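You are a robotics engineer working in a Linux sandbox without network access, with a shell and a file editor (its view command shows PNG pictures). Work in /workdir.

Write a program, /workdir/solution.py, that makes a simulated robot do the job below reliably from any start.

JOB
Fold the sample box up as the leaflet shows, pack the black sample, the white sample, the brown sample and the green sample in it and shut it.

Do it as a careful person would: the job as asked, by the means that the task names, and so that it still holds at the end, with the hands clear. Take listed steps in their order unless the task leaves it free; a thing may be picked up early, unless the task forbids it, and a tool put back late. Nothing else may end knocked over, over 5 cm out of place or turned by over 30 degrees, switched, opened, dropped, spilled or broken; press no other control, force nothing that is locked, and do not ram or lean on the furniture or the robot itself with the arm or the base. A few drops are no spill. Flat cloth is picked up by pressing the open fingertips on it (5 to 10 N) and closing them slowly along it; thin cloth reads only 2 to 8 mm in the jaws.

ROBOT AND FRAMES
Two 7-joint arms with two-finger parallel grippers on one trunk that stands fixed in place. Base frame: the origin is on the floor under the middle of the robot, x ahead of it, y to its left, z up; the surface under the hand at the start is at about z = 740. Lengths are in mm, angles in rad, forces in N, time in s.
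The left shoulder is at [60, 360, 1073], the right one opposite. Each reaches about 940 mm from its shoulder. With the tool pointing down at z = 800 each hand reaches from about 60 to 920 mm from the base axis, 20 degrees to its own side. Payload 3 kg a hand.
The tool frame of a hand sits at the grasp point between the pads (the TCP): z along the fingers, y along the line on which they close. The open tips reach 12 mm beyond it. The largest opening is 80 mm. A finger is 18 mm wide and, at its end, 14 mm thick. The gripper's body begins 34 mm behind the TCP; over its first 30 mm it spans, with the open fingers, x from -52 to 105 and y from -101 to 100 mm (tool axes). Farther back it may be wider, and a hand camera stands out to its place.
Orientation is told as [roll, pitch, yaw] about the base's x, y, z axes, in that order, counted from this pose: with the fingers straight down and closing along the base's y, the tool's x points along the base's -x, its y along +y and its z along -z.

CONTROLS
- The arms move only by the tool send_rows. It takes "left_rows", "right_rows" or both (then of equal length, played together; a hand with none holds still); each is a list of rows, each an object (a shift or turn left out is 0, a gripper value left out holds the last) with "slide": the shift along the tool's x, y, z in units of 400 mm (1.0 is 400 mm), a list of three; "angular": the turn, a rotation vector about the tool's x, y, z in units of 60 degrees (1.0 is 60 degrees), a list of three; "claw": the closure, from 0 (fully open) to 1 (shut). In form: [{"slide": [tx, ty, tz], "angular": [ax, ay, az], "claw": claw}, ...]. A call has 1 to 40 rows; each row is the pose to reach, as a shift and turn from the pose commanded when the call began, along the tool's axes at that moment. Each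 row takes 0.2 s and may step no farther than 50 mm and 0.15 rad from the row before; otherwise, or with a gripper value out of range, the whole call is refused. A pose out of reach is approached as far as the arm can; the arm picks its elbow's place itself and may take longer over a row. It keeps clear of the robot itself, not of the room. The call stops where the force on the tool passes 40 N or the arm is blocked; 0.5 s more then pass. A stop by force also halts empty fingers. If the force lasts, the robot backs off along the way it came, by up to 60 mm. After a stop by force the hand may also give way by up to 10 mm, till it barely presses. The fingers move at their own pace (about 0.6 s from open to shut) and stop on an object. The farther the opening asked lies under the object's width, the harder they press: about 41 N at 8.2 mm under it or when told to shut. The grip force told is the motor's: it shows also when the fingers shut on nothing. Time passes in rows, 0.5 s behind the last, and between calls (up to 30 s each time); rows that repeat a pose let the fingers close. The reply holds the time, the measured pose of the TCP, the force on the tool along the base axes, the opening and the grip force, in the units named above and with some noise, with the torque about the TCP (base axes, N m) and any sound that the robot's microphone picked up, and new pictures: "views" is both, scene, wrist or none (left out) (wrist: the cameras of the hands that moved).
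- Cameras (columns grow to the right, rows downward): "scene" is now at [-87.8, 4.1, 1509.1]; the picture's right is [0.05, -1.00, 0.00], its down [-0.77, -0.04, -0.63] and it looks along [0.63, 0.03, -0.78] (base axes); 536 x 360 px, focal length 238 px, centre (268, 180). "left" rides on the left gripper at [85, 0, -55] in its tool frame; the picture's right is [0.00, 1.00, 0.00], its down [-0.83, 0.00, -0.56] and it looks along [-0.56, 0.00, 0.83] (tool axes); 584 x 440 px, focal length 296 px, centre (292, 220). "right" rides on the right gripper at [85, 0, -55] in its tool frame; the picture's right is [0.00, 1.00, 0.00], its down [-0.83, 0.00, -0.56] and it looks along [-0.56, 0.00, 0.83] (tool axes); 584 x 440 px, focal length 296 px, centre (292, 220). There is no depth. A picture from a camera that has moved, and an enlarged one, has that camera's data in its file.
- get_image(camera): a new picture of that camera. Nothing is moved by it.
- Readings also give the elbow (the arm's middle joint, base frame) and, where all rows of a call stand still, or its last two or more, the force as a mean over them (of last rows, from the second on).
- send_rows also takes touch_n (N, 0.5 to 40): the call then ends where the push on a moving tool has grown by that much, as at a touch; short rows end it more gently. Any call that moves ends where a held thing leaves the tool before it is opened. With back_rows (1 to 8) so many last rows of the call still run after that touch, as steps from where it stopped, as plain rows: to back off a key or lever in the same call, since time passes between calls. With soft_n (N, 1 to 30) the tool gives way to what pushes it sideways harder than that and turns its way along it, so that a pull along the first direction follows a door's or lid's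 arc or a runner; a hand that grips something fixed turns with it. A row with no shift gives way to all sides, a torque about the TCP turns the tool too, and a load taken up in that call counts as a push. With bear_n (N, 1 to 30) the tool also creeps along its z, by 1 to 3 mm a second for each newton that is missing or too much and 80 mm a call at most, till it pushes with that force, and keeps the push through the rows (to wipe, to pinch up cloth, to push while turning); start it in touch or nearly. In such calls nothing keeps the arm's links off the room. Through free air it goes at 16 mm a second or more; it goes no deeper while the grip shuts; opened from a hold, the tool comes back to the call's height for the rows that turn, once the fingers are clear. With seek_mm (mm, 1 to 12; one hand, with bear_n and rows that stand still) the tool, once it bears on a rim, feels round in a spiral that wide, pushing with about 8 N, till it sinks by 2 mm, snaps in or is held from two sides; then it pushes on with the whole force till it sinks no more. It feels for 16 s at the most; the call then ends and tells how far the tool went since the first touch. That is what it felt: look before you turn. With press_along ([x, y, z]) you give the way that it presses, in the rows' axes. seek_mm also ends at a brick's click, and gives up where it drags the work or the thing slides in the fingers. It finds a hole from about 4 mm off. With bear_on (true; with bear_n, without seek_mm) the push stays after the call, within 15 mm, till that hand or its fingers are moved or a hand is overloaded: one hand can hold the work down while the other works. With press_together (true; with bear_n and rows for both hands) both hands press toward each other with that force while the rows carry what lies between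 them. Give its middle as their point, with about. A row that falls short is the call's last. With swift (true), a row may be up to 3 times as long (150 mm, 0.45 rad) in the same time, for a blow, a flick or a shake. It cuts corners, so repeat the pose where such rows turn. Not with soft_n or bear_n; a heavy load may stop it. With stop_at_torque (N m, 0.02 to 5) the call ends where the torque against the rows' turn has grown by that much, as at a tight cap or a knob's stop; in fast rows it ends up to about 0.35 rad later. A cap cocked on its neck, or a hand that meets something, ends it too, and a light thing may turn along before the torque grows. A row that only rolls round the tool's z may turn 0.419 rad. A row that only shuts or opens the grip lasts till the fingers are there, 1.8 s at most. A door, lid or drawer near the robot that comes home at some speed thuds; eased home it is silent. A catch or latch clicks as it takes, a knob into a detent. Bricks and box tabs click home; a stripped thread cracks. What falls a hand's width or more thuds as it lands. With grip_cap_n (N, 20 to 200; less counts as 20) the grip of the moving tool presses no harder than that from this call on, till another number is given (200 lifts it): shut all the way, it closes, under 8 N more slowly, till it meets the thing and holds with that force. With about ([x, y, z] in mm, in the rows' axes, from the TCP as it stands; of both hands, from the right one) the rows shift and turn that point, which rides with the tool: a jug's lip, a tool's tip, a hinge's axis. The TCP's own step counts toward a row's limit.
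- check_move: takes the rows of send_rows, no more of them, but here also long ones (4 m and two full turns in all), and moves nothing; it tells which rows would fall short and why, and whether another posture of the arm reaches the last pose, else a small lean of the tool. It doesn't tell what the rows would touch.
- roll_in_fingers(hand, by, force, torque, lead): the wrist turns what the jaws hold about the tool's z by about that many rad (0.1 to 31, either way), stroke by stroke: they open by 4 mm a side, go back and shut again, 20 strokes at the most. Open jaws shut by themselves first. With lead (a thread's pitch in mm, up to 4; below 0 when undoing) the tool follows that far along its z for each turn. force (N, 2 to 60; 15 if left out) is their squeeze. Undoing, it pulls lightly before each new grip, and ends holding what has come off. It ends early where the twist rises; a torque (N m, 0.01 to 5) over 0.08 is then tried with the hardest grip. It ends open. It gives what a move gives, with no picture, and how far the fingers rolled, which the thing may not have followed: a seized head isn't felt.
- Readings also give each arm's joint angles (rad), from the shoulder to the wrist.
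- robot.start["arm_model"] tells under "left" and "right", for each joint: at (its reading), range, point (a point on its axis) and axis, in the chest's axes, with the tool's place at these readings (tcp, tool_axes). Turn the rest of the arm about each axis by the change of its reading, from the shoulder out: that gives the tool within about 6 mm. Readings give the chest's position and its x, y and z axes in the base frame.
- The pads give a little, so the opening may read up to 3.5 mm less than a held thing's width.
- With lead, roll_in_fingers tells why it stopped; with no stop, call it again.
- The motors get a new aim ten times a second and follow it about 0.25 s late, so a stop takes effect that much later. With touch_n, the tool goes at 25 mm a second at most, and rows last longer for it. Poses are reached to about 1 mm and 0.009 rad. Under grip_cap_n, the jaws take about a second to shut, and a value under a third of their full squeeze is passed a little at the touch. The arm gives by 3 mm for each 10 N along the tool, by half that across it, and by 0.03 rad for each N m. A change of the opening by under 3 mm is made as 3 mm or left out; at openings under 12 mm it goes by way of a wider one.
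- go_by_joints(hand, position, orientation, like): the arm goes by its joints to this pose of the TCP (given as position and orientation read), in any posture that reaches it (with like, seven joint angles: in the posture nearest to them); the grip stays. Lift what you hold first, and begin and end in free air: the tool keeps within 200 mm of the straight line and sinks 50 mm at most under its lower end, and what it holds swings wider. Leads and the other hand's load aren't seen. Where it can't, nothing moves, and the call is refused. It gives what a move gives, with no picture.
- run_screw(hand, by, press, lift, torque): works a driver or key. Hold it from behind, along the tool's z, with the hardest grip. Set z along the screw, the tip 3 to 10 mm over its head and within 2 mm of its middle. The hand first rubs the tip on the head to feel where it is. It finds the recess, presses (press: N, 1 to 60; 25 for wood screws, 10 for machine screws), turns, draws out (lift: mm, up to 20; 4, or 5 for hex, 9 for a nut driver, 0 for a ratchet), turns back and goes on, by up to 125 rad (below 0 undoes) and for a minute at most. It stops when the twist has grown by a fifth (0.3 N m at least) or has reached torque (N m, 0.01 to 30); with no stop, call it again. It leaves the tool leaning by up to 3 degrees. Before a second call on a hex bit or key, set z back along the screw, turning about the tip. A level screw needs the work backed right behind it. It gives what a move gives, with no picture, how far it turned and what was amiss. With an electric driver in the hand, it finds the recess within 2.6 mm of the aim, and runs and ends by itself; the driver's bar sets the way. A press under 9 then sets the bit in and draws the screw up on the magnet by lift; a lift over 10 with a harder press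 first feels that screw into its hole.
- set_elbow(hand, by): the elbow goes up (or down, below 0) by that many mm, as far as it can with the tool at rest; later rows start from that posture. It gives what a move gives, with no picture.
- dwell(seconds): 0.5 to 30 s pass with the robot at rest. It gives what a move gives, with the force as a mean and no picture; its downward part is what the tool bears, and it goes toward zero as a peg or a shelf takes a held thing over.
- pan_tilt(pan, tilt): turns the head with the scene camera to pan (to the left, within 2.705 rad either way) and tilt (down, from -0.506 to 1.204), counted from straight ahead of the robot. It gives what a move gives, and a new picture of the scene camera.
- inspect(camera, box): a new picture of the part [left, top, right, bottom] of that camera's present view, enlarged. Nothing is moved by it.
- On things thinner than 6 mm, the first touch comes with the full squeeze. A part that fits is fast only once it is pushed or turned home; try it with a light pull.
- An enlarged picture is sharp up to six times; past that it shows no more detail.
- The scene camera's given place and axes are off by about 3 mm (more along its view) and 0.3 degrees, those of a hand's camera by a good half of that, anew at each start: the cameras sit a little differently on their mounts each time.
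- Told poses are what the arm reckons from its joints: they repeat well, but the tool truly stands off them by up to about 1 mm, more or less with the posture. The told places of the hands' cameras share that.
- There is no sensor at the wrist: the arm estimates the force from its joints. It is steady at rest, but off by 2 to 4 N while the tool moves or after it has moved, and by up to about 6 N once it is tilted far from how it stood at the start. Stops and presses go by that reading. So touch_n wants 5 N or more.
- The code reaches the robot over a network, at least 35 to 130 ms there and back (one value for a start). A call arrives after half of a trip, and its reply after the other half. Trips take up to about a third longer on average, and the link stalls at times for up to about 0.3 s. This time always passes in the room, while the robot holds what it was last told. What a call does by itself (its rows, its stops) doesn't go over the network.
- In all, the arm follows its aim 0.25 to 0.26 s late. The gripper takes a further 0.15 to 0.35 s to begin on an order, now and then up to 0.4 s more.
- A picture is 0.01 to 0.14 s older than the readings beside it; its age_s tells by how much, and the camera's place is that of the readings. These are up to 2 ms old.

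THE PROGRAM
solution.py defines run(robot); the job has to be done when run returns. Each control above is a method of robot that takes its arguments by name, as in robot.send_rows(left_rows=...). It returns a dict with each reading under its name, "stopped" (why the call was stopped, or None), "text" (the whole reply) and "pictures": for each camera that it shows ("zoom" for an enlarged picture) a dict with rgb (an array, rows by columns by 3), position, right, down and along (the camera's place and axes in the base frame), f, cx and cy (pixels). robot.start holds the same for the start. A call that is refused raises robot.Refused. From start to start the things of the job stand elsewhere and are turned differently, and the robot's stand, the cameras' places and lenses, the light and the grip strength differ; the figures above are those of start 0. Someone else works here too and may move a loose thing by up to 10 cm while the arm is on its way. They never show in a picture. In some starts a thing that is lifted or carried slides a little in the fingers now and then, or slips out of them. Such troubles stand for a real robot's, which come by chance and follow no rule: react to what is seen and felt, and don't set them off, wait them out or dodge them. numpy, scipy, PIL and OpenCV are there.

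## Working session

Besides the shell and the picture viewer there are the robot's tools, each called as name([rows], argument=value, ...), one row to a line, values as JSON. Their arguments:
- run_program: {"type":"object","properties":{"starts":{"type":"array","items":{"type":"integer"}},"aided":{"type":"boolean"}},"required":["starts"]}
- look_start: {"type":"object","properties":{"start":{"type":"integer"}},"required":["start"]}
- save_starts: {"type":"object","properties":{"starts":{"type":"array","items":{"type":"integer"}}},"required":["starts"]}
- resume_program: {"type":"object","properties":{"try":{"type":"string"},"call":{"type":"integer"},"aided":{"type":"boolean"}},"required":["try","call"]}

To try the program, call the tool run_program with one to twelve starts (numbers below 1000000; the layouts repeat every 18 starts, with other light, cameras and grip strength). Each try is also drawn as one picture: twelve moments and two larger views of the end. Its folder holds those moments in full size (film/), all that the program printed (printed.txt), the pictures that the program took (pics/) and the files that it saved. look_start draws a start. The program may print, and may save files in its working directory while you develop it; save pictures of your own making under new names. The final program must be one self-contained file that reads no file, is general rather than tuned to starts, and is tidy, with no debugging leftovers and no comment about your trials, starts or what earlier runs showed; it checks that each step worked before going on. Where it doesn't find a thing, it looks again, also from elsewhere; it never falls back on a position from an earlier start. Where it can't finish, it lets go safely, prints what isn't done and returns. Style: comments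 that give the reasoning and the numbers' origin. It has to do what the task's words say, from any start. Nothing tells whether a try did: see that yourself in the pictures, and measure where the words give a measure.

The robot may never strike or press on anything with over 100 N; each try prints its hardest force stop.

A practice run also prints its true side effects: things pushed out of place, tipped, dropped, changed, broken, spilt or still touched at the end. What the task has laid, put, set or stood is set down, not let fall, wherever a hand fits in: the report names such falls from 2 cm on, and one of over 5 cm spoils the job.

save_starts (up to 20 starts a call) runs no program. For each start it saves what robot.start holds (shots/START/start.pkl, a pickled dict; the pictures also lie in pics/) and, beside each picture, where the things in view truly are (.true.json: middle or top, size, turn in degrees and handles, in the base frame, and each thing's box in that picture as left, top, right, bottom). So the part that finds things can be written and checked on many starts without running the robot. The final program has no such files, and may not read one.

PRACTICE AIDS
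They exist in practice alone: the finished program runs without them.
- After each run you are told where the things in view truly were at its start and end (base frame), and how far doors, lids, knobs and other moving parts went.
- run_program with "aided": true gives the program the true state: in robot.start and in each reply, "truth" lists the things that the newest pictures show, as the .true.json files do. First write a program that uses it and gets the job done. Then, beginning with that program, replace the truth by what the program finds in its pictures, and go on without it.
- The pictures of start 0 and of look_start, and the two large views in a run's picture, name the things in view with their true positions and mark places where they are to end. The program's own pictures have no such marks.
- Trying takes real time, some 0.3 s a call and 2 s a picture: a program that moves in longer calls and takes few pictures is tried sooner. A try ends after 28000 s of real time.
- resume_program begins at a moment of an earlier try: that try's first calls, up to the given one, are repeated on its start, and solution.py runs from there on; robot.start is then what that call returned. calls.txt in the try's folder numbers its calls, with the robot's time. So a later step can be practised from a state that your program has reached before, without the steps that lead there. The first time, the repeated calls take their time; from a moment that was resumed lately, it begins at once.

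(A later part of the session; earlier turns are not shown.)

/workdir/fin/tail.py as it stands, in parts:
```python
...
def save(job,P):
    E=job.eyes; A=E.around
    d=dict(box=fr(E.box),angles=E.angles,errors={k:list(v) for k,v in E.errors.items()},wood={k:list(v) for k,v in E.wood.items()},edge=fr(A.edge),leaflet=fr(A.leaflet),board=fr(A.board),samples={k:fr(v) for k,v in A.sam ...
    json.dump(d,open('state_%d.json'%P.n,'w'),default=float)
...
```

run_program(starts=[158,159,160,161,162,163,164,165,166,167,168,169])

```text
start 158: the program ran to its end; ended at 834 s after 455 calls; force stops 0; side effects: none; picture: runs/120_start158/film.png
truly, at the start (base frame, mm): sample box middle [504.0, 33.0, 741.0], turned -96.0 degrees; sample middle [448.0, -221.0, 762.0], turned -91.0 degrees; sample box inside top [505.0, 33.0, 743.0], turned -96.0 degrees; sample middle [526.0, -227.0, 762.0], turned -98.0 degrees; sample middle [604.0, -233.0, 762.0], turned -96.0 degrees; sample middle [681.0, -239.0, 762.0], turned -89.0 degrees; sample board middle [565.0, -230.0, 746.0], turned -94.0 degrees; sample box left side middle [516.0, 156.0, 741.0], turned to 0.0 degrees (shut 90.0, open 0.0); sample box left back ear middle [618.0, 145.0, 741.0], turned to 0.0 degrees (shut 90.0, open 0.0); sample box back wall middle [606.0, 23.0, 741.0], turned to -0.0 degrees (shut 90.0, open 0.0); sample box left lid wing middle [718.0, 126.0, 741.0], turned to 0.0 degrees (shut 90.0, open 0.0); sample box left front ear middle [411.0, 166.0, 741.0], turned to 0.0 degrees (shut 90.0, open 0.0); sample box front wall middle [401.0, 44.0, 741.0], turned to -0.0 degrees (shut 90.0, open 0.0); sample box lid middle [704.0, 13.0, 741.0], turned to 0.0 degrees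 (shut 90.0, open 0.0); sample box wall top middle [376.0, 46.0, 741.0], turned to -0.0 degrees (shut 90.0, open 0.0); sample box right back ear middle [593.0, -99.0, 741.0], turned to 0.0 degrees (shut 90.0, open 0.0)
truly, at the end (base frame, mm): sample box inside top [448.0, 33.0, 743.0], turned -81.0 degrees; sample board middle [565.0, -230.0, 746.0], turned -94.0 degrees
truly, parts that move: sample box left side turns from 90 (shut) to 0 (open) degrees: 0 at the start, 0 to 143.6 on the way, 89.8 at the end; sample box left back ear turns from 90 (shut) to 0 (open) degrees: 0 at the start, -21.3 to 149.7 on the way, 90.1 at the end; sample box back wall turns from 90 (shut) to 0 (open) degrees: -0 at the start, -0.9 to 90.6 on the way, 90.6 at the end; sample box left lid wing turns from 90 (shut) to 0 (open) degrees: 0 at the start, 0 to 98.8 on the way, 87.5 at the end; sample box left front ear turns from 90 (shut) to 0 (open) degrees: 0 at the start, -21.4 to 144.4 on the way, 89.5 at the end; sample box front wall turns from 90 (shut) to 0 (open) degrees: -0 at the start, -0 to 90.7 on the way, 89.4 at the end; sample box lid turns from 90 (shut) to 0 (open) degrees: 0 at the start, 0 to 91.2 on the way, 91.2 at the end; sample box wall top turns from 90 (shut) to 0 (open) degrees: -0 at the start, -0 to 98.4 on the way, 80.3 at the end

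start 159: the program ran to its end; ended at 799 s after 443 calls; force stops 0; side effects: none; picture: runs/120_start159/film.png
truly, at the start (base frame, mm): sample box middle [459.0, 91.0, 741.0], turned -112.0 degrees; sample middle [587.0, -217.0, 762.0], turned 87.0 degrees; sample box inside top [460.0, 90.0, 743.0], turned -112.0 degrees; sample middle [510.0, -209.0, 762.0], turned 80.0 degrees; sample middle [432.0, -200.0, 762.0], turned 82.0 degrees; sample middle [354.0, -192.0, 762.0], turned 89.0 degrees; sample box left lid wing middle [690.0, 121.0, 741.0], turned to 0.0 degrees (shut 90.0, open 0.0); sample board middle [471.0, -205.0, 746.0], turned 84.0 degrees; sample box left back ear middle [599.0, 168.0, 741.0], turned to 0.0 degrees (shut 90.0, open 0.0); sample box lid middle [646.0, 17.0, 741.0], turned to 0.0 degrees (shut 90.0, open 0.0); sample box back wall middle [555.0, 53.0, 741.0], turned to -0.0 degrees (shut 90.0, open 0.0); sample box lid flap middle [733.0, -17.0, 741.0], turned to 0.0 degrees (shut 90.0, open 0.0); drop cloth middle [829.0, -489.0, 765.0], its own corners [[908.0, -586.0, 747.0], [861.0, -492.0, 741.0], [910.0, -412.0, 780.0], [746.0, -486.0, 743.0]], 16% lying open; sample box left side middle [504.0, 205.0, 741.0], turned to 0.0 degrees (shut 90.0, open 0.0); sample box right lid wing middle [607.0, -89.0, 741.0], turned to 0.0 degrees (shut 90.0, open 0.0); sample box right back ear middle [509.0, -61.0, 741.0], turned to 0.0 degrees (shut 90.0, open 0.0)
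truly, at the end (base frame, mm): sample box middle [454.0, 18.0, 741.0], turned -80.0 degrees; sample box inside top [456.0, 18.0, 743.0], turned -80.0 degrees; box leaflet middle [752.0, 468.0, 873.0], turned -74.0 degrees; sample board middle [471.0, -205.0, 746.0], turned 84.0 degrees
truly, parts that move: sample box left lid wing turns from 90 (shut) to 0 (open) degrees: 0 at the start, -0.1 to 98.4 on the way, 87.4 at the end; sample box left back ear turns from 90 (shut) to 0 (open) degrees: 0 at the start, -21.7 to 148.4 on the way, 90 at the end; sample box lid turns from 90 (shut) to 0 (open) degrees: 0 at the start, 0 to 91.8 on the way, 91.8 at the end; sample box back wall turns from 90 (shut) to 0 (open) degrees: -0 at the start, -1.1 to 90.6 on the way, 90.6 at the end; sample box lid flap turns from 90 (shut) to 0 (open) degrees: 0 at the start, 0 to 168.8 on the way, 101.2 at the end; sample box left side turns from 90 (shut) to 0 (open) degrees: 0 at the start, 0 to 143.7 on the way, 89.3 at the end; sample box right lid wing turns from 90 (shut) to 0 (open) degrees: 0 at the start, 0 to 100.1 on the way, 86.5 at the end; sample box right back ear turns from 90 (shut) to 0 (open) degrees: 0 at the start, -21.9 to 150.4 on the way, 89.8 at the end

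start 160: the program ran to its end; ended at 868 s after 495 calls; force stops 1, the hardest at 40 N; side effects: none; picture: runs/120_start160/film.png
truly, at the start (base frame, mm): sample box middle [426.0, 20.0, 741.0], turned -92.0 degrees; sample middle [435.0, -222.0, 762.0], turned -98.0 degrees; sample box inside top [428.0, 20.0, 743.0], turned -92.0 degrees; sample middle [512.0, -236.0, 762.0], turned -105.0 degrees; sample middle [589.0, -250.0, 762.0], turned -103.0 degrees; sample middle [665.0, -265.0, 762.0], turned -96.0 degrees; sample box left back ear middle [532.0, 140.0, 741.0], turned to 0.0 degrees (shut 90.0, open 0.0); sample box back wall middle [529.0, 17.0, 741.0], turned to -0.0 degrees (shut 90.0, open 0.0); sample box left side middle [430.0, 143.0, 741.0], turned to 0.0 degrees (shut 90.0, open 0.0); sample board middle [550.0, -243.0, 746.0], turned -101.0 degrees; sample box left lid wing middle [634.0, 127.0, 741.0], turned to 0.0 degrees (shut 90.0, open 0.0); sample box lid middle [627.0, 14.0, 741.0], turned to 0.0 degrees (shut 90.0, open 0.0); sample box left front ear middle [325.0, 147.0, 741.0], turned to -0.0 degrees (shut 90.0, open 0.0); sample box right back ear middle [525.0, -106.0, 741.0], turned to 0.0 degrees (shut 90.0, open 0.0); sample box front wall middle [323.0, 24.0, 741.0], turned to -0.0 degrees (shut 90.0, open 0.0); sample box right side middle [422.0, -103.0, 741.0], turned to 0.0 degrees (shut 90.0, open 0.0)
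truly, at the end (base frame, mm): sample box inside top [413.0, -14.0, 743.0], turned -88.0 degrees; box leaflet middle [741.0, 409.0, 873.0], turned -82.0 degrees; sample board middle [550.0, -243.0, 746.0], turned -101.0 degrees; drop cloth middle [779.0, -539.0, 765.0], its own corners [[858.0, -636.0, 747.0], [811.0, -542.0, 741.0], [860.0, -462.0, 780.0], [696.0, -536.0, 743.0]], 16% lying open
truly, parts that move: sample box left back ear turns from 90 (shut) to 0 (open) degrees: 0 at the start, -19.9 to 145.1 on the way, 90 at the end; sample box back wall turns from 90 (shut) to 0 (open) degrees: -0 at the start, -1 to 90.6 on the way, 90.6 at the end; sample box left side turns from 90 (shut) to 0 (open) degrees: 0 at the start, 0 to 143.1 on the way, 90 at the end; sample box left lid wing turns from 90 (shut) to 0 (open) degrees: 0 at the start, -0.1 to 99.9 on the way, 87.5 at the end; sample box lid turns from 90 (shut) to 0 (open) degrees: 0 at the start, 0 to 92.1 on the way, 92.1 at the end; sample box left front ear turns from 90 (shut) to 0 (open) degrees: -0 at the start, -20 to 150.9 on the way, 89.6 at the end; sample box right back ear turns from 90 (shut) to 0 (open) degrees: 0 at the start, -20.5 to 154 on the way, 90.6 at the end; sample box front wall turns from 90 (shut) to 0 (open) degrees: -0 at the start, -0 to 90.7 on the way, 89.4 at the end
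Trouble with the front wall: stopped in row 3 (right hand): the force on the tool passed its limit at 40 N (the readings are from after the stop); the commanded pose is now the measured one

start 161: the program ran to its end; ended at 860 s after 486 calls; force stops 0; side effects: none; picture: runs/120_start161/film.png
truly, at the start (base frame, mm): sample box middle [443.0, 109.0, 741.0], turned -98.0 degrees; sample middle [751.0, -165.0, 762.0], turned 78.0 degrees; sample box inside top [445.0, 109.0, 743.0], turned -98.0 degrees; sample middle [676.0, -145.0, 762.0], turned 71.0 degrees; sample middle [600.0, -125.0, 762.0], turned 73.0 degrees; sample middle [525.0, -105.0, 762.0], turned 80.0 degrees; sample box left side middle [462.0, 231.0, 741.0], turned to 0.0 degrees (shut 90.0, open 0.0); sample box left back ear middle [563.0, 216.0, 741.0], turned to 0.0 degrees (shut 90.0, open 0.0); sample box back wall middle [545.0, 94.0, 741.0], turned to -0.0 degrees (shut 90.0, open 0.0); sample board middle [638.0, -135.0, 746.0], turned 75.0 degrees; sample box right back ear middle [527.0, -27.0, 741.0], turned to 0.0 degrees (shut 90.0, open 0.0); sample box left front ear middle [357.0, 247.0, 741.0], turned to 0.0 degrees (shut 90.0, open 0.0); sample box left lid wing middle [662.0, 191.0, 741.0], turned to 0.0 degrees (shut 90.0, open 0.0); sample box right side middle [425.0, -12.0, 741.0], turned to 0.0 degrees (shut 90.0, open 0.0); sample box front wall middle [341.0, 125.0, 741.0], turned to -0.0 degrees (shut 90.0, open 0.0); sample box lid middle [642.0, 80.0, 741.0], turned to 0.0 degrees (shut 90.0, open 0.0)
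truly, at the end (base frame, mm): sample box inside top [527.0, 51.0, 743.0], turned -98.0 degrees; box leaflet middle [724.0, 499.0, 873.0], turned -87.0 degrees
truly, parts that move: sample box left side turns from 90 (shut) to 0 (open) degrees: 0 at the start, 0 to 143.6 on the way, 90 at the end; sample box left back ear turns from 90 (shut) to 0 (open) degrees: 0 at the start, -21.4 to 146.4 on the way, 90 at the end; sample box back wall turns from 90 (shut) to 0 (open) degrees: -0 at the start, -1 to 90.6 on the way, 90.6 at the end; sample box right back ear turns from 90 (shut) to 0 (open) degrees: 0 at the start, -17.4 to 149.6 on the way, 90.1 at the end; sample box left front ear turns from 90 (shut) to 0 (open) degrees: 0 at the start, -21.4 to 151.4 on the way, 89.6 at the end; sample box left lid wing turns from 90 (shut) to 0 (open) degrees: 0 at the start, 0 to 97.6 on the way, 87.5 at the end; sample box right side turns from 90 (shut) to 0 (open) degrees: 0 at the start, 0 to 142.1 on the way, 88.6 at the end; sample box front wall turns from 90 (shut) to 0 (open) degrees: -0 at the start, -0 to 90.8 on the way, 89.4 at the end

start 162: the program ran to its end; ended at 921 s after 507 calls; force stops 0; side effects: none; picture: runs/120_start162/film.png
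truly, at the start (base frame, mm): sample box middle [507.0, 115.0, 741.0], turned 32.0 degrees; sample middle [674.0, -132.0, 762.0], turned 96.0 degrees; sample box inside top [506.0, 116.0, 743.0], turned 32.0 degrees; sample middle [596.0, -136.0, 762.0], turned 89.0 degrees; sample middle [518.0, -140.0, 762.0], turned 91.0 degrees; sample middle [440.0, -144.0, 762.0], turned 98.0 degrees; sample box right back ear middle [557.0, 267.0, 741.0], turned to 0.0 degrees (shut 90.0, open 0.0); sample box right side middle [611.0, 180.0, 741.0], turned to 0.0 degrees (shut 90.0, open 0.0); sample box back wall middle [452.0, 202.0, 741.0], turned to -0.0 degrees (shut 90.0, open 0.0); sample box right lid wing middle [495.0, 348.0, 741.0], turned to 0.0 degrees (shut 90.0, open 0.0); sample box lid middle [400.0, 286.0, 741.0], turned to -0.0 degrees (shut 90.0, open 0.0); sample box right front ear middle [667.0, 90.0, 741.0], turned to -0.0 degrees (shut 90.0, open 0.0); sample board middle [557.0, -138.0, 746.0], turned 93.0 degrees; sample box front wall middle [561.0, 27.0, 741.0], turned to -0.0 degrees (shut 90.0, open 0.0); sample box wall top middle [574.0, 6.0, 741.0], turned to -0.0 degrees (shut 90.0, open 0.0); box leaflet middle [832.0, 432.0, 873.0], turned -99.0 degrees
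truly, at the end (base frame, mm): sample box inside top [452.0, 33.0, 743.0], turned -89.0 degrees
truly, parts that move: sample box right back ear turns from 90 (shut) to 0 (open) degrees: 0 at the start, -18.1 to 151.5 on the way, 89.9 at the end; sample box right side turns from 90 (shut) to 0 (open) degrees: 0 at the start, 0 to 142.4 on the way, 88.6 at the end; sample box back wall turns from 90 (shut) to 0 (open) degrees: -0 at the start, -1 to 90.6 on the way, 90.6 at the end; sample box right lid wing turns from 90 (shut) to 0 (open) degrees: 0 at the start, 0 to 97.9 on the way, 86.5 at the end; sample box lid turns from 90 (shut) to 0 (open) degrees: -0 at the start, -0 to 91.9 on the way, 91.9 at the end; sample box right front ear turns from 90 (shut) to 0 (open) degrees: -0 at the start, -18.2 to 150.2 on the way, 89.5 at the end; sample box front wall turns from 90 (shut) to 0 (open) degrees: -0 at the start, -0 to 90.7 on the way, 89.4 at the end; sample box wall top turns from 90 (shut) to 0 (open) degrees: -0 at the start, -0 to 98.3 on the way, 79.9 at the end

start 163: the program ran to its end; ended at 819 s after 460 calls; force stops 0; side effects: none; picture: runs/120_start163/film.png
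truly, at the start (base frame, mm): sample box middle [475.0, 21.0, 741.0], turned -78.0 degrees; sample middle [615.0, -318.0, 762.0], turned 73.0 degrees; sample box inside top [477.0, 21.0, 743.0], turned -78.0 degrees; sample middle [541.0, -292.0, 762.0], turned 66.0 degrees; sample middle [468.0, -265.0, 762.0], turned 68.0 degrees; sample middle [395.0, -239.0, 762.0], turned 75.0 degrees; sample box left side middle [449.0, 142.0, 741.0], turned to 0.0 degrees (shut 90.0, open 0.0); sample box back wall middle [576.0, 43.0, 741.0], turned to -0.0 degrees (shut 90.0, open 0.0); sample box left back ear middle [550.0, 163.0, 741.0], turned to 0.0 degrees (shut 90.0, open 0.0); sample box front wall middle [374.0, 0.0, 741.0], turned to -0.0 degrees (shut 90.0, open 0.0); sample board middle [505.0, -279.0, 746.0], turned 70.0 degrees; sample box left front ear middle [346.0, 119.0, 741.0], turned to -0.0 degrees (shut 90.0, open 0.0); sample box wall top middle [350.0, -6.0, 741.0], turned to -0.0 degrees (shut 90.0, open 0.0); sample box right side middle [501.0, -99.0, 741.0], turned to 0.0 degrees (shut 90.0, open 0.0); sample box inner wall middle [326.0, -11.0, 741.0], turned to 0.0 degrees (shut 90.0, open 0.0); sample box right back ear middle [601.0, -78.0, 741.0], turned to 0.0 degrees (shut 90.0, open 0.0)
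truly, at the end (base frame, mm): sample box inside top [409.0, -29.0, 743.0], turned -82.0 degrees; sample board middle [505.0, -279.0, 746.0], turned 70.0 degrees; box leaflet middle [765.0, 418.0, 873.0], turned -90.0 degrees
truly, parts that move: sample box left side turns from 90 (shut) to 0 (open) degrees: 0 at the start, 0 to 143.5 on the way, 89.6 at the end; sample box back wall turns from 90 (shut) to 0 (open) degrees: -0 at the start, -0.9 to 90.6 on the way, 90.6 at the end; sample box left back ear turns from 90 (shut) to 0 (open) degrees: 0 at the start, -21.2 to 153.9 on the way, 90.3 at the end; sample box front wall turns from 90 (shut) to 0 (open) degrees: -0 at the start, -0 to 90.7 on the way, 89.4 at the end; sample box left front ear turns from 90 (shut) to 0 (open) degrees: -0 at the start, -21.2 to 151.7 on the way, 89.5 at the end; sample box wall top turns from 90 (shut) to 0 (open) degrees: -0 at the start, -0 to 97.9 on the way, 80.3 at the end; sample box right side turns from 90 (shut) to 0 (open) degrees: 0 at the start, 0 to 144.2 on the way, 88.7 at the end; sample box inner wall turns from 90 (shut) to 0 (open) degrees: 0 at the start, 0 to 110 on the way, 98.6 at the end

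start 164: the program ran to its end; ended at 784 s after 479 calls; force stops 0; side effects: none; picture: runs/120_start164/film.png
truly, at the start (base frame, mm): sample box middle [479.0, 182.0, 741.0], turned -101.0 degrees; sample middle [340.0, -150.0, 762.0], turned -81.0 degrees; sample box inside top [481.0, 181.0, 743.0], turned -101.0 degrees; sample middle [417.0, -143.0, 762.0], turned -88.0 degrees; sample middle [495.0, -135.0, 762.0], turned -86.0 degrees; sample middle [573.0, -128.0, 762.0], turned -79.0 degrees; sample box left back ear middle [604.0, 282.0, 741.0], turned to 0.0 degrees (shut 90.0, open 0.0); sample box left side middle [503.0, 302.0, 741.0], turned to 0.0 degrees (shut 90.0, open 0.0); sample box back wall middle [581.0, 161.0, 741.0], turned to -0.0 degrees (shut 90.0, open 0.0); sample box left lid wing middle [702.0, 253.0, 741.0], turned to 0.0 degrees (shut 90.0, open 0.0); sample box left front ear middle [400.0, 323.0, 741.0], turned to -0.0 degrees (shut 90.0, open 0.0); sample box lid middle [677.0, 142.0, 741.0], turned to 0.0 degrees (shut 90.0, open 0.0); sample box front wall middle [378.0, 202.0, 741.0], turned to -0.0 degrees (shut 90.0, open 0.0); drop cloth middle [779.0, -389.0, 765.0], its own corners [[858.0, -486.0, 747.0], [811.0, -392.0, 741.0], [860.0, -312.0, 780.0], [696.0, -386.0, 743.0]], 16% lying open; sample board middle [456.0, -139.0, 746.0], turned -84.0 degrees; sample box wall top middle [354.0, 207.0, 741.0], turned to -0.0 degrees (shut 90.0, open 0.0)
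truly, at the end (base frame, mm): sample box middle [441.0, 39.0, 741.0], turned -81.0 degrees; sample middle [414.0, 78.0, 753.0], turned -81.0 degrees; sample box inside top [443.0, 39.0, 743.0], turned -81.0 degrees; sample middle [426.0, -4.0, 753.0], turned -82.0 degrees; sample middle [481.0, 87.0, 753.0], turned -82.0 degrees; sample middle [497.0, -27.0, 774.0], turned -81.0 degrees; box leaflet middle [755.0, 552.0, 873.0], turned -109.0 degrees; drop cloth middle [779.0, -389.0, 765.0], its own corners [[858.0, -486.0, 747.0], [811.0, -392.0, 741.0], [860.0, -312.0, 780.0], [696.0, -386.0, 743.0]], 16% lying open
truly, parts that move: sample box left back ear turns from 90 (shut) to 0 (open) degrees: 0 at the start, -23.6 to 150.2 on the way, 87.9 at the end; sample box left side turns from 90 (shut) to 0 (open) degrees: 0 at the start, 0 to 144.4 on the way, 88.6 at the end; sample box back wall turns from 90 (shut) to 0 (open) degrees: -0 at the start, -0.8 to 0.1 on the way, 0 at the end; sample box left lid wing turns from 90 (shut) to 0 (open) degrees: 0 at the start, 0 to 100.8 on the way, 56.8 at the end; sample box left front ear turns from 90 (shut) to 0 (open) degrees: -0 at the start, -23.6 to 147.6 on the way, 89.5 at the end; sample box lid turns from 90 (shut) to 0 (open) degrees: 0 at the start, 0 to 0.1 on the way, -0 at the end; sample box front wall turns from 90 (shut) to 0 (open) degrees: -0 at the start, -0 to 90.6 on the way, 89.5 at the end; sample box wall top turns from 90 (shut) to 0 (open) degrees: -0 at the start, -0 to 97.7 on the way, 78.3 at the end
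Trouble with the green sample: stopped in row 5 (right hand): the held thing left the tool; the commanded pose is now the measured one
Trouble with the green sample: it is not to be seen
Trouble with the green sample: it is not to be seen
Trouble with the green sample: it is not to be seen
Trouble with the green sample: it is not to be seen
Stopped: the green sample failed five times.  Not done: green sample, lid.

start 165: the program ran to its end; ended at 817 s after 464 calls; force stops 0; side effects: none; picture: runs/120_start165/film.png
truly, at the start (base frame, mm): sample box middle [504.0, 85.0, 741.0], turned -96.0 degrees; sample middle [681.0, -192.0, 762.0], turned 82.0 degrees; sample box inside top [505.0, 85.0, 743.0], turned -96.0 degrees; sample middle [605.0, -178.0, 762.0], turned 75.0 degrees; sample middle [528.0, -163.0, 762.0], turned 77.0 degrees; sample middle [452.0, -148.0, 762.0], turned 84.0 degrees; sample box back wall middle [606.0, 75.0, 741.0], turned to -0.0 degrees (shut 90.0, open 0.0); sample box left side middle [516.0, 208.0, 741.0], turned to 0.0 degrees (shut 90.0, open 0.0); sample box left back ear middle [618.0, 197.0, 741.0], turned to 0.0 degrees (shut 90.0, open 0.0); sample board middle [567.0, -170.0, 746.0], turned 79.0 degrees; sample box front wall middle [401.0, 95.0, 741.0], turned to -0.0 degrees (shut 90.0, open 0.0); sample box lid middle [704.0, 65.0, 741.0], turned to 0.0 degrees (shut 90.0, open 0.0); sample box right side middle [492.0, -38.0, 741.0], turned to 0.0 degrees (shut 90.0, open 0.0); sample box left front ear middle [411.0, 218.0, 741.0], turned to -0.0 degrees (shut 90.0, open 0.0); sample box right back ear middle [594.0, -47.0, 741.0], turned to 0.0 degrees (shut 90.0, open 0.0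); sample box wall top middle [376.0, 97.0, 741.0], turned to -0.0 degrees (shut 90.0, open 0.0)
truly, at the end (base frame, mm): sample box inside top [453.0, 20.0, 743.0], turned -77.0 degrees; box leaflet middle [728.0, 483.0, 873.0], turned -81.0 degrees
truly, parts that move: sample box back wall turns from 90 (shut) to 0 (open) degrees: -0 at the start, -0.9 to 90.6 on the way, 90.6 at the end; sample box left side turns from 90 (shut) to 0 (open) degrees: 0 at the start, 0 to 142 on the way, 89.4 at the end; sample box left back ear turns from 90 (shut) to 0 (open) degrees: 0 at the start, -17 to 150.6 on the way, 90 at the end; sample box front wall turns from 90 (shut) to 0 (open) degrees: -0 at the start, -0 to 90.6 on the way, 89.4 at the end; sample box lid turns from 90 (shut) to 0 (open) degrees: 0 at the start, 0 to 92.2 on the way, 92.2 at the end; sample box right side turns from 90 (shut) to 0 (open) degrees: 0 at the start, 0 to 141.4 on the way, 88.7 at the end; sample box left front ear turns from 90 (shut) to 0 (open) degrees: -0 at the start, -17.1 to 150.3 on the way, 89.5 at the end; sample box right back ear turns from 90 (shut) to 0 (open) degrees: 0 at the start, -14.6 to 148.6 on the way, 90.1 at the end

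start 166: the program ran to its end; ended at 854 s after 494 calls; force stops 0; side effects: none; picture: runs/120_start166/film.png
truly, at the start (base frame, mm): sample box middle [528.0, 37.0, 741.0], turned -85.0 degrees; sample middle [778.0, -335.0, 762.0], turned 60.0 degrees; sample box inside top [530.0, 37.0, 743.0], turned -85.0 degrees; sample middle [712.0, -292.0, 762.0], turned 53.0 degrees; sample middle [647.0, -250.0, 762.0], turned 55.0 degrees; sample middle [581.0, -207.0, 762.0], turned 62.0 degrees; sample box front wall middle [425.0, 27.0, 741.0], turned to -0.0 degrees (shut 90.0, open 0.0); sample box wall top middle [401.0, 24.0, 741.0], turned to -0.0 degrees (shut 90.0, open 0.0); sample box left side middle [516.0, 159.0, 741.0], turned to 0.0 degrees (shut 90.0, open 0.0); sample box inner wall middle [376.0, 22.0, 741.0], turned to 0.0 degrees (shut 90.0, open 0.0); sample box left front ear middle [412.0, 149.0, 741.0], turned to -0.0 degrees (shut 90.0, open 0.0); sample box back wall middle [631.0, 46.0, 741.0], turned to -0.0 degrees (shut 90.0, open 0.0); sample box right side middle [540.0, -86.0, 741.0], turned to 0.0 degrees (shut 90.0, open 0.0); sample box right front ear middle [435.0, -96.0, 741.0], turned to -0.0 degrees (shut 90.0, open 0.0); sample box left back ear middle [619.0, 169.0, 741.0], turned to 0.0 degrees (shut 90.0, open 0.0); sample board middle [679.0, -271.0, 746.0], turned 57.0 degrees
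truly, at the end (base frame, mm): sample box inside top [443.0, -36.0, 743.0], turned -77.0 degrees; box leaflet middle [726.0, 421.0, 873.0], turned -86.0 degrees; sample board middle [679.0, -271.0, 746.0], turned 57.0 degrees
truly, parts that move: sample box front wall turns from 90 (shut) to 0 (open) degrees: -0 at the start, -0 to 90.6 on the way, 89.4 at the end; sample box wall top turns from 90 (shut) to 0 (open) degrees: -0 at the start, -0 to 98.2 on the way, 80.6 at the end; sample box left side turns from 90 (shut) to 0 (open) degrees: 0 at the start, 0 to 144.7 on the way, 89.3 at the end; sample box inner wall turns from 90 (shut) to 0 (open) degrees: 0 at the start, 0 to 109.9 on the way, 98.3 at the end; sample box left front ear turns from 90 (shut) to 0 (open) degrees: -0 at the start, -24.3 to 146.6 on the way, 89.5 at the end; sample box back wall turns from 90 (shut) to 0 (open) degrees: -0 at the start, -1 to 90.6 on the way, 90.6 at the end; sample box right side turns from 90 (shut) to 0 (open) degrees: 0 at the start, 0 to 143.5 on the way, 88.7 at the end; sample box right front ear turns from 90 (shut) to 0 (open) degrees: -0 at the start, -21.1 to 151.2 on the way, 89.5 at the end
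Trouble with the white sample: it has slid in the fingers

start 167: the program ran to its end; ended at 890 s after 488 calls; force stops 0; side effects: none; picture: runs/120_start167/film.png
truly, at the start (base frame, mm): sample box middle [479.0, 236.0, 741.0], turned -106.0 degrees; sample middle [294.0, -76.0, 762.0], turned -68.0 degrees; sample box inside top [481.0, 235.0, 743.0], turned -106.0 degrees; sample middle [368.0, -51.0, 762.0], turned -75.0 degrees; sample middle [442.0, -25.0, 762.0], turned -73.0 degrees; sample middle [516.0, 0.0, 762.0], turned -66.0 degrees; sample box left side middle [513.0, 354.0, 741.0], turned to 0.0 degrees (shut 90.0, open 0.0); sample box left back ear middle [612.0, 326.0, 741.0], turned to 0.0 degrees (shut 90.0, open 0.0); sample box left front ear middle [412.0, 383.0, 741.0], turned to -0.0 degrees (shut 90.0, open 0.0); sample box back wall middle [579.0, 208.0, 741.0], turned to -0.0 degrees (shut 90.0, open 0.0); sample box front wall middle [380.0, 264.0, 741.0], turned to -0.0 degrees (shut 90.0, open 0.0); sample box wall top middle [356.0, 271.0, 741.0], turned to -0.0 degrees (shut 90.0, open 0.0); sample box inner wall middle [333.0, 278.0, 741.0], turned to 0.0 degrees (shut 90.0, open 0.0); drop cloth middle [778.0, -340.0, 765.0], its own corners [[858.0, -437.0, 747.0], [811.0, -343.0, 741.0], [860.0, -262.0, 780.0], [696.0, -336.0, 743.0]], 16% lying open; sample box left lid wing middle [707.0, 289.0, 741.0], turned to 0.0 degrees (shut 90.0, open 0.0); sample box right side middle [445.0, 117.0, 741.0], turned to 0.0 degrees (shut 90.0, open 0.0)
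truly, at the end (base frame, mm): sample box inside top [504.0, 147.0, 743.0], turned -98.0 degrees; box leaflet middle [716.0, 613.0, 873.0], turned -104.0 degrees; sample box left front ear middle [435.0, 232.0, 763.0], turned to 89.5 degrees (shut 90.0, open 0.0); sample box left side middle [517.0, 248.0, 763.0], turned to 89.8 degrees (shut 90.0, open 0.0); sample box left lid wing middle [519.0, 244.0, 764.0], turned to 87.5 degrees (shut 90.0, open 0.0); sample box wall top middle [424.0, 158.0, 785.0], turned to 80.3 degrees (shut 90.0, open 0.0); sample box left back ear middle [591.0, 212.0, 763.0], turned to 90.0 degrees (shut 90.0, open 0.0); sample box front wall middle [421.0, 159.0, 763.0], turned to 89.4 degrees (shut 90.0, open 0.0); sample box inner wall middle [428.0, 158.0, 765.0], turned to 98.6 degrees (shut 90.0, open 0.0); sample box lid flap middle [435.0, 157.0, 760.0], turned to 101.0 degrees (shut 90.0, open 0.0)
truly, parts that move: sample box left side turns from 90 (shut) to 0 (open) degrees: 0 at the start, 0 to 145.1 on the way, 89.8 at the end; sample box left back ear turns from 90 (shut) to 0 (open) degrees: 0 at the start, -25.4 to 146.5 on the way, 90 at the end; sample box left front ear turns from 90 (shut) to 0 (open) degrees: -0 at the start, -25.4 to 143.2 on the way, 89.5 at the end; sample box back wall turns from 90 (shut) to 0 (open) degrees: -0 at the start, -1 to 90.6 on the way, 90.6 at the end; sample box front wall turns from 90 (shut) to 0 (open) degrees: -0 at the start, -0 to 90.7 on the way, 89.4 at the end; sample box wall top turns from 90 (shut) to 0 (open) degrees: -0 at the start, -0 to 98.6 on the way, 80.3 at the end; sample box inner wall turns from 90 (shut) to 0 (open) degrees: 0 at the start, 0 to 109.9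 on the way, 98.6 at the end; sample box left lid wing turns from 90 (shut) to 0 (open) degrees: 0 at the start, 0 to 100.3 on the way, 87.5 at the end

start 168: the program ran to its end; ended at 858 s after 478 calls; force stops 0; side effects: none; picture: runs/120_start168/film.png
truly, at the start (base frame, mm): sample box middle [568.0, 156.0, 741.0], turned -97.0 degrees; sample middle [471.0, -169.0, 762.0], turned -76.0 degrees; sample box inside top [570.0, 156.0, 743.0], turned -97.0 degrees; sample middle [548.0, -153.0, 762.0], turned -83.0 degrees; sample middle [624.0, -138.0, 762.0], turned -81.0 degrees; sample middle [701.0, -123.0, 762.0], turned -74.0 degrees; sample box front wall middle [466.0, 168.0, 741.0], turned to -0.0 degrees (shut 90.0, open 0.0); sample box wall top middle [441.0, 171.0, 741.0], turned to -0.0 degrees (shut 90.0, open 0.0); sample box inner wall middle [417.0, 174.0, 741.0], turned to -0.0 degrees (shut 90.0, open 0.0); sample box left side middle [583.0, 279.0, 741.0], turned to 0.0 degrees (shut 90.0, open 0.0); sample box left front ear middle [478.0, 291.0, 741.0], turned to -0.0 degrees (shut 90.0, open 0.0); sample box right side middle [554.0, 34.0, 741.0], turned to 0.0 degrees (shut 90.0, open 0.0); sample box back wall middle [671.0, 144.0, 741.0], turned to -0.0 degrees (shut 90.0, open 0.0); sample box right front ear middle [449.0, 47.0, 741.0], turned to -0.0 degrees (shut 90.0, open 0.0); sample box left back ear middle [684.0, 267.0, 741.0], turned to 0.0 degrees (shut 90.0, open 0.0); sample box right back ear middle [656.0, 22.0, 741.0], turned to 0.0 degrees (shut 90.0, open 0.0)
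truly, at the end (base frame, mm): sample box middle [501.0, 100.0, 741.0], turned -90.0 degrees; sample box inside top [503.0, 100.0, 743.0], turned -90.0 degrees; sample box left side middle [501.0, 202.0, 763.0], turned to 90.0 degrees (shut 90.0, open 0.0); sample box left lid wing middle [503.0, 198.0, 764.0], turned to 87.5 degrees (shut 90.0, open 0.0)
truly, parts that move: sample box front wall turns from 90 (shut) to 0 (open) degrees: -0 at the start, -0 to 90.9 on the way, 89.4 at the end; sample box wall top turns from 90 (shut) to 0 (open) degrees: -0 at the start, -0 to 98.6 on the way, 81 at the end; sample box inner wall turns from 90 (shut) to 0 (open) degrees: -0 at the start, -0 to 109.1 on the way, 97.9 at the end; sample box left side turns from 90 (shut) to 0 (open) degrees: 0 at the start, 0 to 144.3 on the way, 90 at the end; sample box left front ear turns from 90 (shut) to 0 (open) degrees: -0 at the start, -23.3 to 149.9 on the way, 89.6 at the end; sample box right side turns from 90 (shut) to 0 (open) degrees: 0 at the start, 0 to 142.1 on the way, 88.7 at the end; sample box back wall turns from 90 (shut) to 0 (open) degrees: -0 at the start, -0.9 to 90.6 on the way, 90.6 at the end; sample box right front ear turns from 90 (shut) to 0 (open) degrees: -0 at the start, -17.4 to 151.8 on the way, 89.5 at the end

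start 169: the program ran to its end; ended at 1039 s after 549 calls; force stops 0; side effects: none; picture: runs/120_start169/film.png
truly, at the start (base frame, mm): sample box middle [602.0, 211.0, 741.0], turned -92.0 degrees; sample middle [648.0, -3.0, 762.0], turned 128.0 degrees; sample box inside top [604.0, 211.0, 743.0], turned -92.0 degrees; sample middle [584.0, -48.0, 762.0], turned 121.0 degrees; sample middle [520.0, -93.0, 762.0], turned 123.0 degrees; sample middle [456.0, -138.0, 762.0], turned 130.0 degrees; sample board middle [552.0, -71.0, 746.0], turned 125.0 degrees; sample box front wall middle [499.0, 214.0, 741.0], turned to -0.0 degrees (shut 90.0, open 0.0); sample box wall top middle [474.0, 215.0, 741.0], turned to -0.0 degrees (shut 90.0, open 0.0); sample box left front ear middle [501.0, 337.0, 741.0], turned to -0.0 degrees (shut 90.0, open 0.0); sample box left side middle [606.0, 334.0, 741.0], turned to 0.0 degrees (shut 90.0, open 0.0); sample box inner wall middle [450.0, 216.0, 741.0], turned to 0.0 degrees (shut 90.0, open 0.0); sample box back wall middle [705.0, 208.0, 741.0], turned to -0.0 degrees (shut 90.0, open 0.0); sample box right front ear middle [493.0, 91.0, 741.0], turned to -0.0 degrees (shut 90.0, open 0.0); sample box right side middle [598.0, 88.0, 741.0], turned to 0.0 degrees (shut 90.0, open 0.0); sample box left back ear middle [709.0, 331.0, 741.0], turned to 0.0 degrees (shut 90.0, open 0.0)
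truly, at the end (base frame, mm): sample box inside top [484.0, 166.0, 743.0], turned -89.0 degrees; sample box left side middle [481.0, 267.0, 763.0], turned to 89.8 degrees (shut 90.0, open 0.0); sample box left lid wing middle [483.0, 263.0, 764.0], turned to 87.5 degrees (shut 90.0, open 0.0); sample box left front ear middle [403.0, 239.0, 763.0], turned to 89.6 degrees (shut 90.0, open 0.0); sample box left back ear middle [559.0, 244.0, 763.0], turned to 90.1 degrees (shut 90.0, open 0.0); sample box wall top middle [404.0, 165.0, 785.0], turned to 79.4 degrees (shut 90.0, open 0.0); box leaflet middle [811.0, 617.0, 873.0], turned -88.0 degrees; sample box inner wall middle [408.0, 165.0, 765.0], turned to 99.5 degrees (shut 90.0, open 0.0); sample box front wall middle [401.0, 164.0, 763.0], turned to 89.4 degrees (shut 90.0, open 0.0); sample box lid flap middle [415.0, 165.0, 760.0], turned to 101.5 degrees (shut 90.0, open 0.0); sample box lid middle [487.0, 166.0, 781.0], turned to 92.2 degrees (shut 90.0, open 0.0)
truly, parts that move: sample box front wall turns from 90 (shut) to 0 (open) degrees: -0 at the start, -0 to 90.6 on the way, 89.4 at the end; sample box wall top turns from 90 (shut) to 0 (open) degrees: -0 at the start, -0 to 98.1 on the way, 79.4 at the end; sample box left front ear turns from 90 (shut) to 0 (open) degrees: -0 at the start, -23.1 to 149.1 on the way, 89.6 at the end; sample box left side turns from 90 (shut) to 0 (open) degrees: 0 at the start, 0 to 144.2 on the way, 89.8 at the end; sample box inner wall turns from 90 (shut) to 0 (open) degrees: 0 at the start, 0 to 109.9 on the way, 99.5 at the end; sample box back wall turns from 90 (shut) to 0 (open) degrees: -0 at the start, -0.9 to 90.6 on the way, 90.6 at the end;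 sample box right front ear turns from 90 (shut) to 0 (open) degrees: -0 at the start, -17.3 to 155.6 on the way, 89.5 at the end; sample box right side turns from 90 (shut) to 0 (open) degrees: 0 at the start, 0 to 142.1 on the way, 88.6 at the end
Trouble with the flap: a hand cannot reach its place
Trouble with the right wing: a hand cannot reach its place
```

```bash
cd /workdir/runs/120_start164; ls pics | grep png | tail -62 | head -24 | tr '\n' ' '; grep -n -E "get_image|inspect|go_by" calls.txt | tail -70 | head -24 | tr '\n' ';'; python3 - <<'EOF'
from PIL import Image, ImageDraw
import glob
fs=sorted(glob.glob('pics/*.png'))
print(len(fs))
sel=fs[-9:]
out=Image.new('RGB',(1560,1170))
for i,k in enumerate(sel):
    im=Image.open(k).convert('RGB').resize((520,390)); ImageDraw.Draw(im).text((4,4),k,fill=(255,255,0)); out.paste(im,(i%3*520,i//3*390))
out.save('/workdir/pics/m164.png')
EOF
```

```text
366_left.png 371_zoom.png 372_zoom.png 373_zoom.png 377_right.png 383_right.png 386_right.png 387_zoom.png 388_right.png 394_zoom.png 395_zoom.png 396_zoom.png 400_right.png 407_right.png 409_right.png 410_zoom.png 411_right.png 418_zoom.png 419_zoom.png 420_zoom.png 424_right.png 431_right.png 433_right.png 434_zoom.png 302:302 546.2 s get_image;322:322 582.2 s inspect;323:323 582.3 s get_image;327:327 593.1 s go_by_joints;328:328 593.1 s inspect;329:329 593.3 s inspect;330:330 593.4 s inspect;334:334 597.7 s get_image;340:340 610.5 s get_image;342:342 612.7 s get_image;343:343 612.8 s inspect;344:344 612.9 s get_image;350:350 629.1 s inspect;351:351 629.2 s inspect;352:352 629.3 s inspect;356:356 633.3 s get_image;362:362 645.3 s get_image;364:364 646.9 s get_image;365:365 647.0 s inspect;366:366 647.0 s get_image;372:372 663.3 s go_by_joints;373:373 663.3 s inspect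;374:374 663.4 s inspect;375:375 663.5 s inspect;148
```

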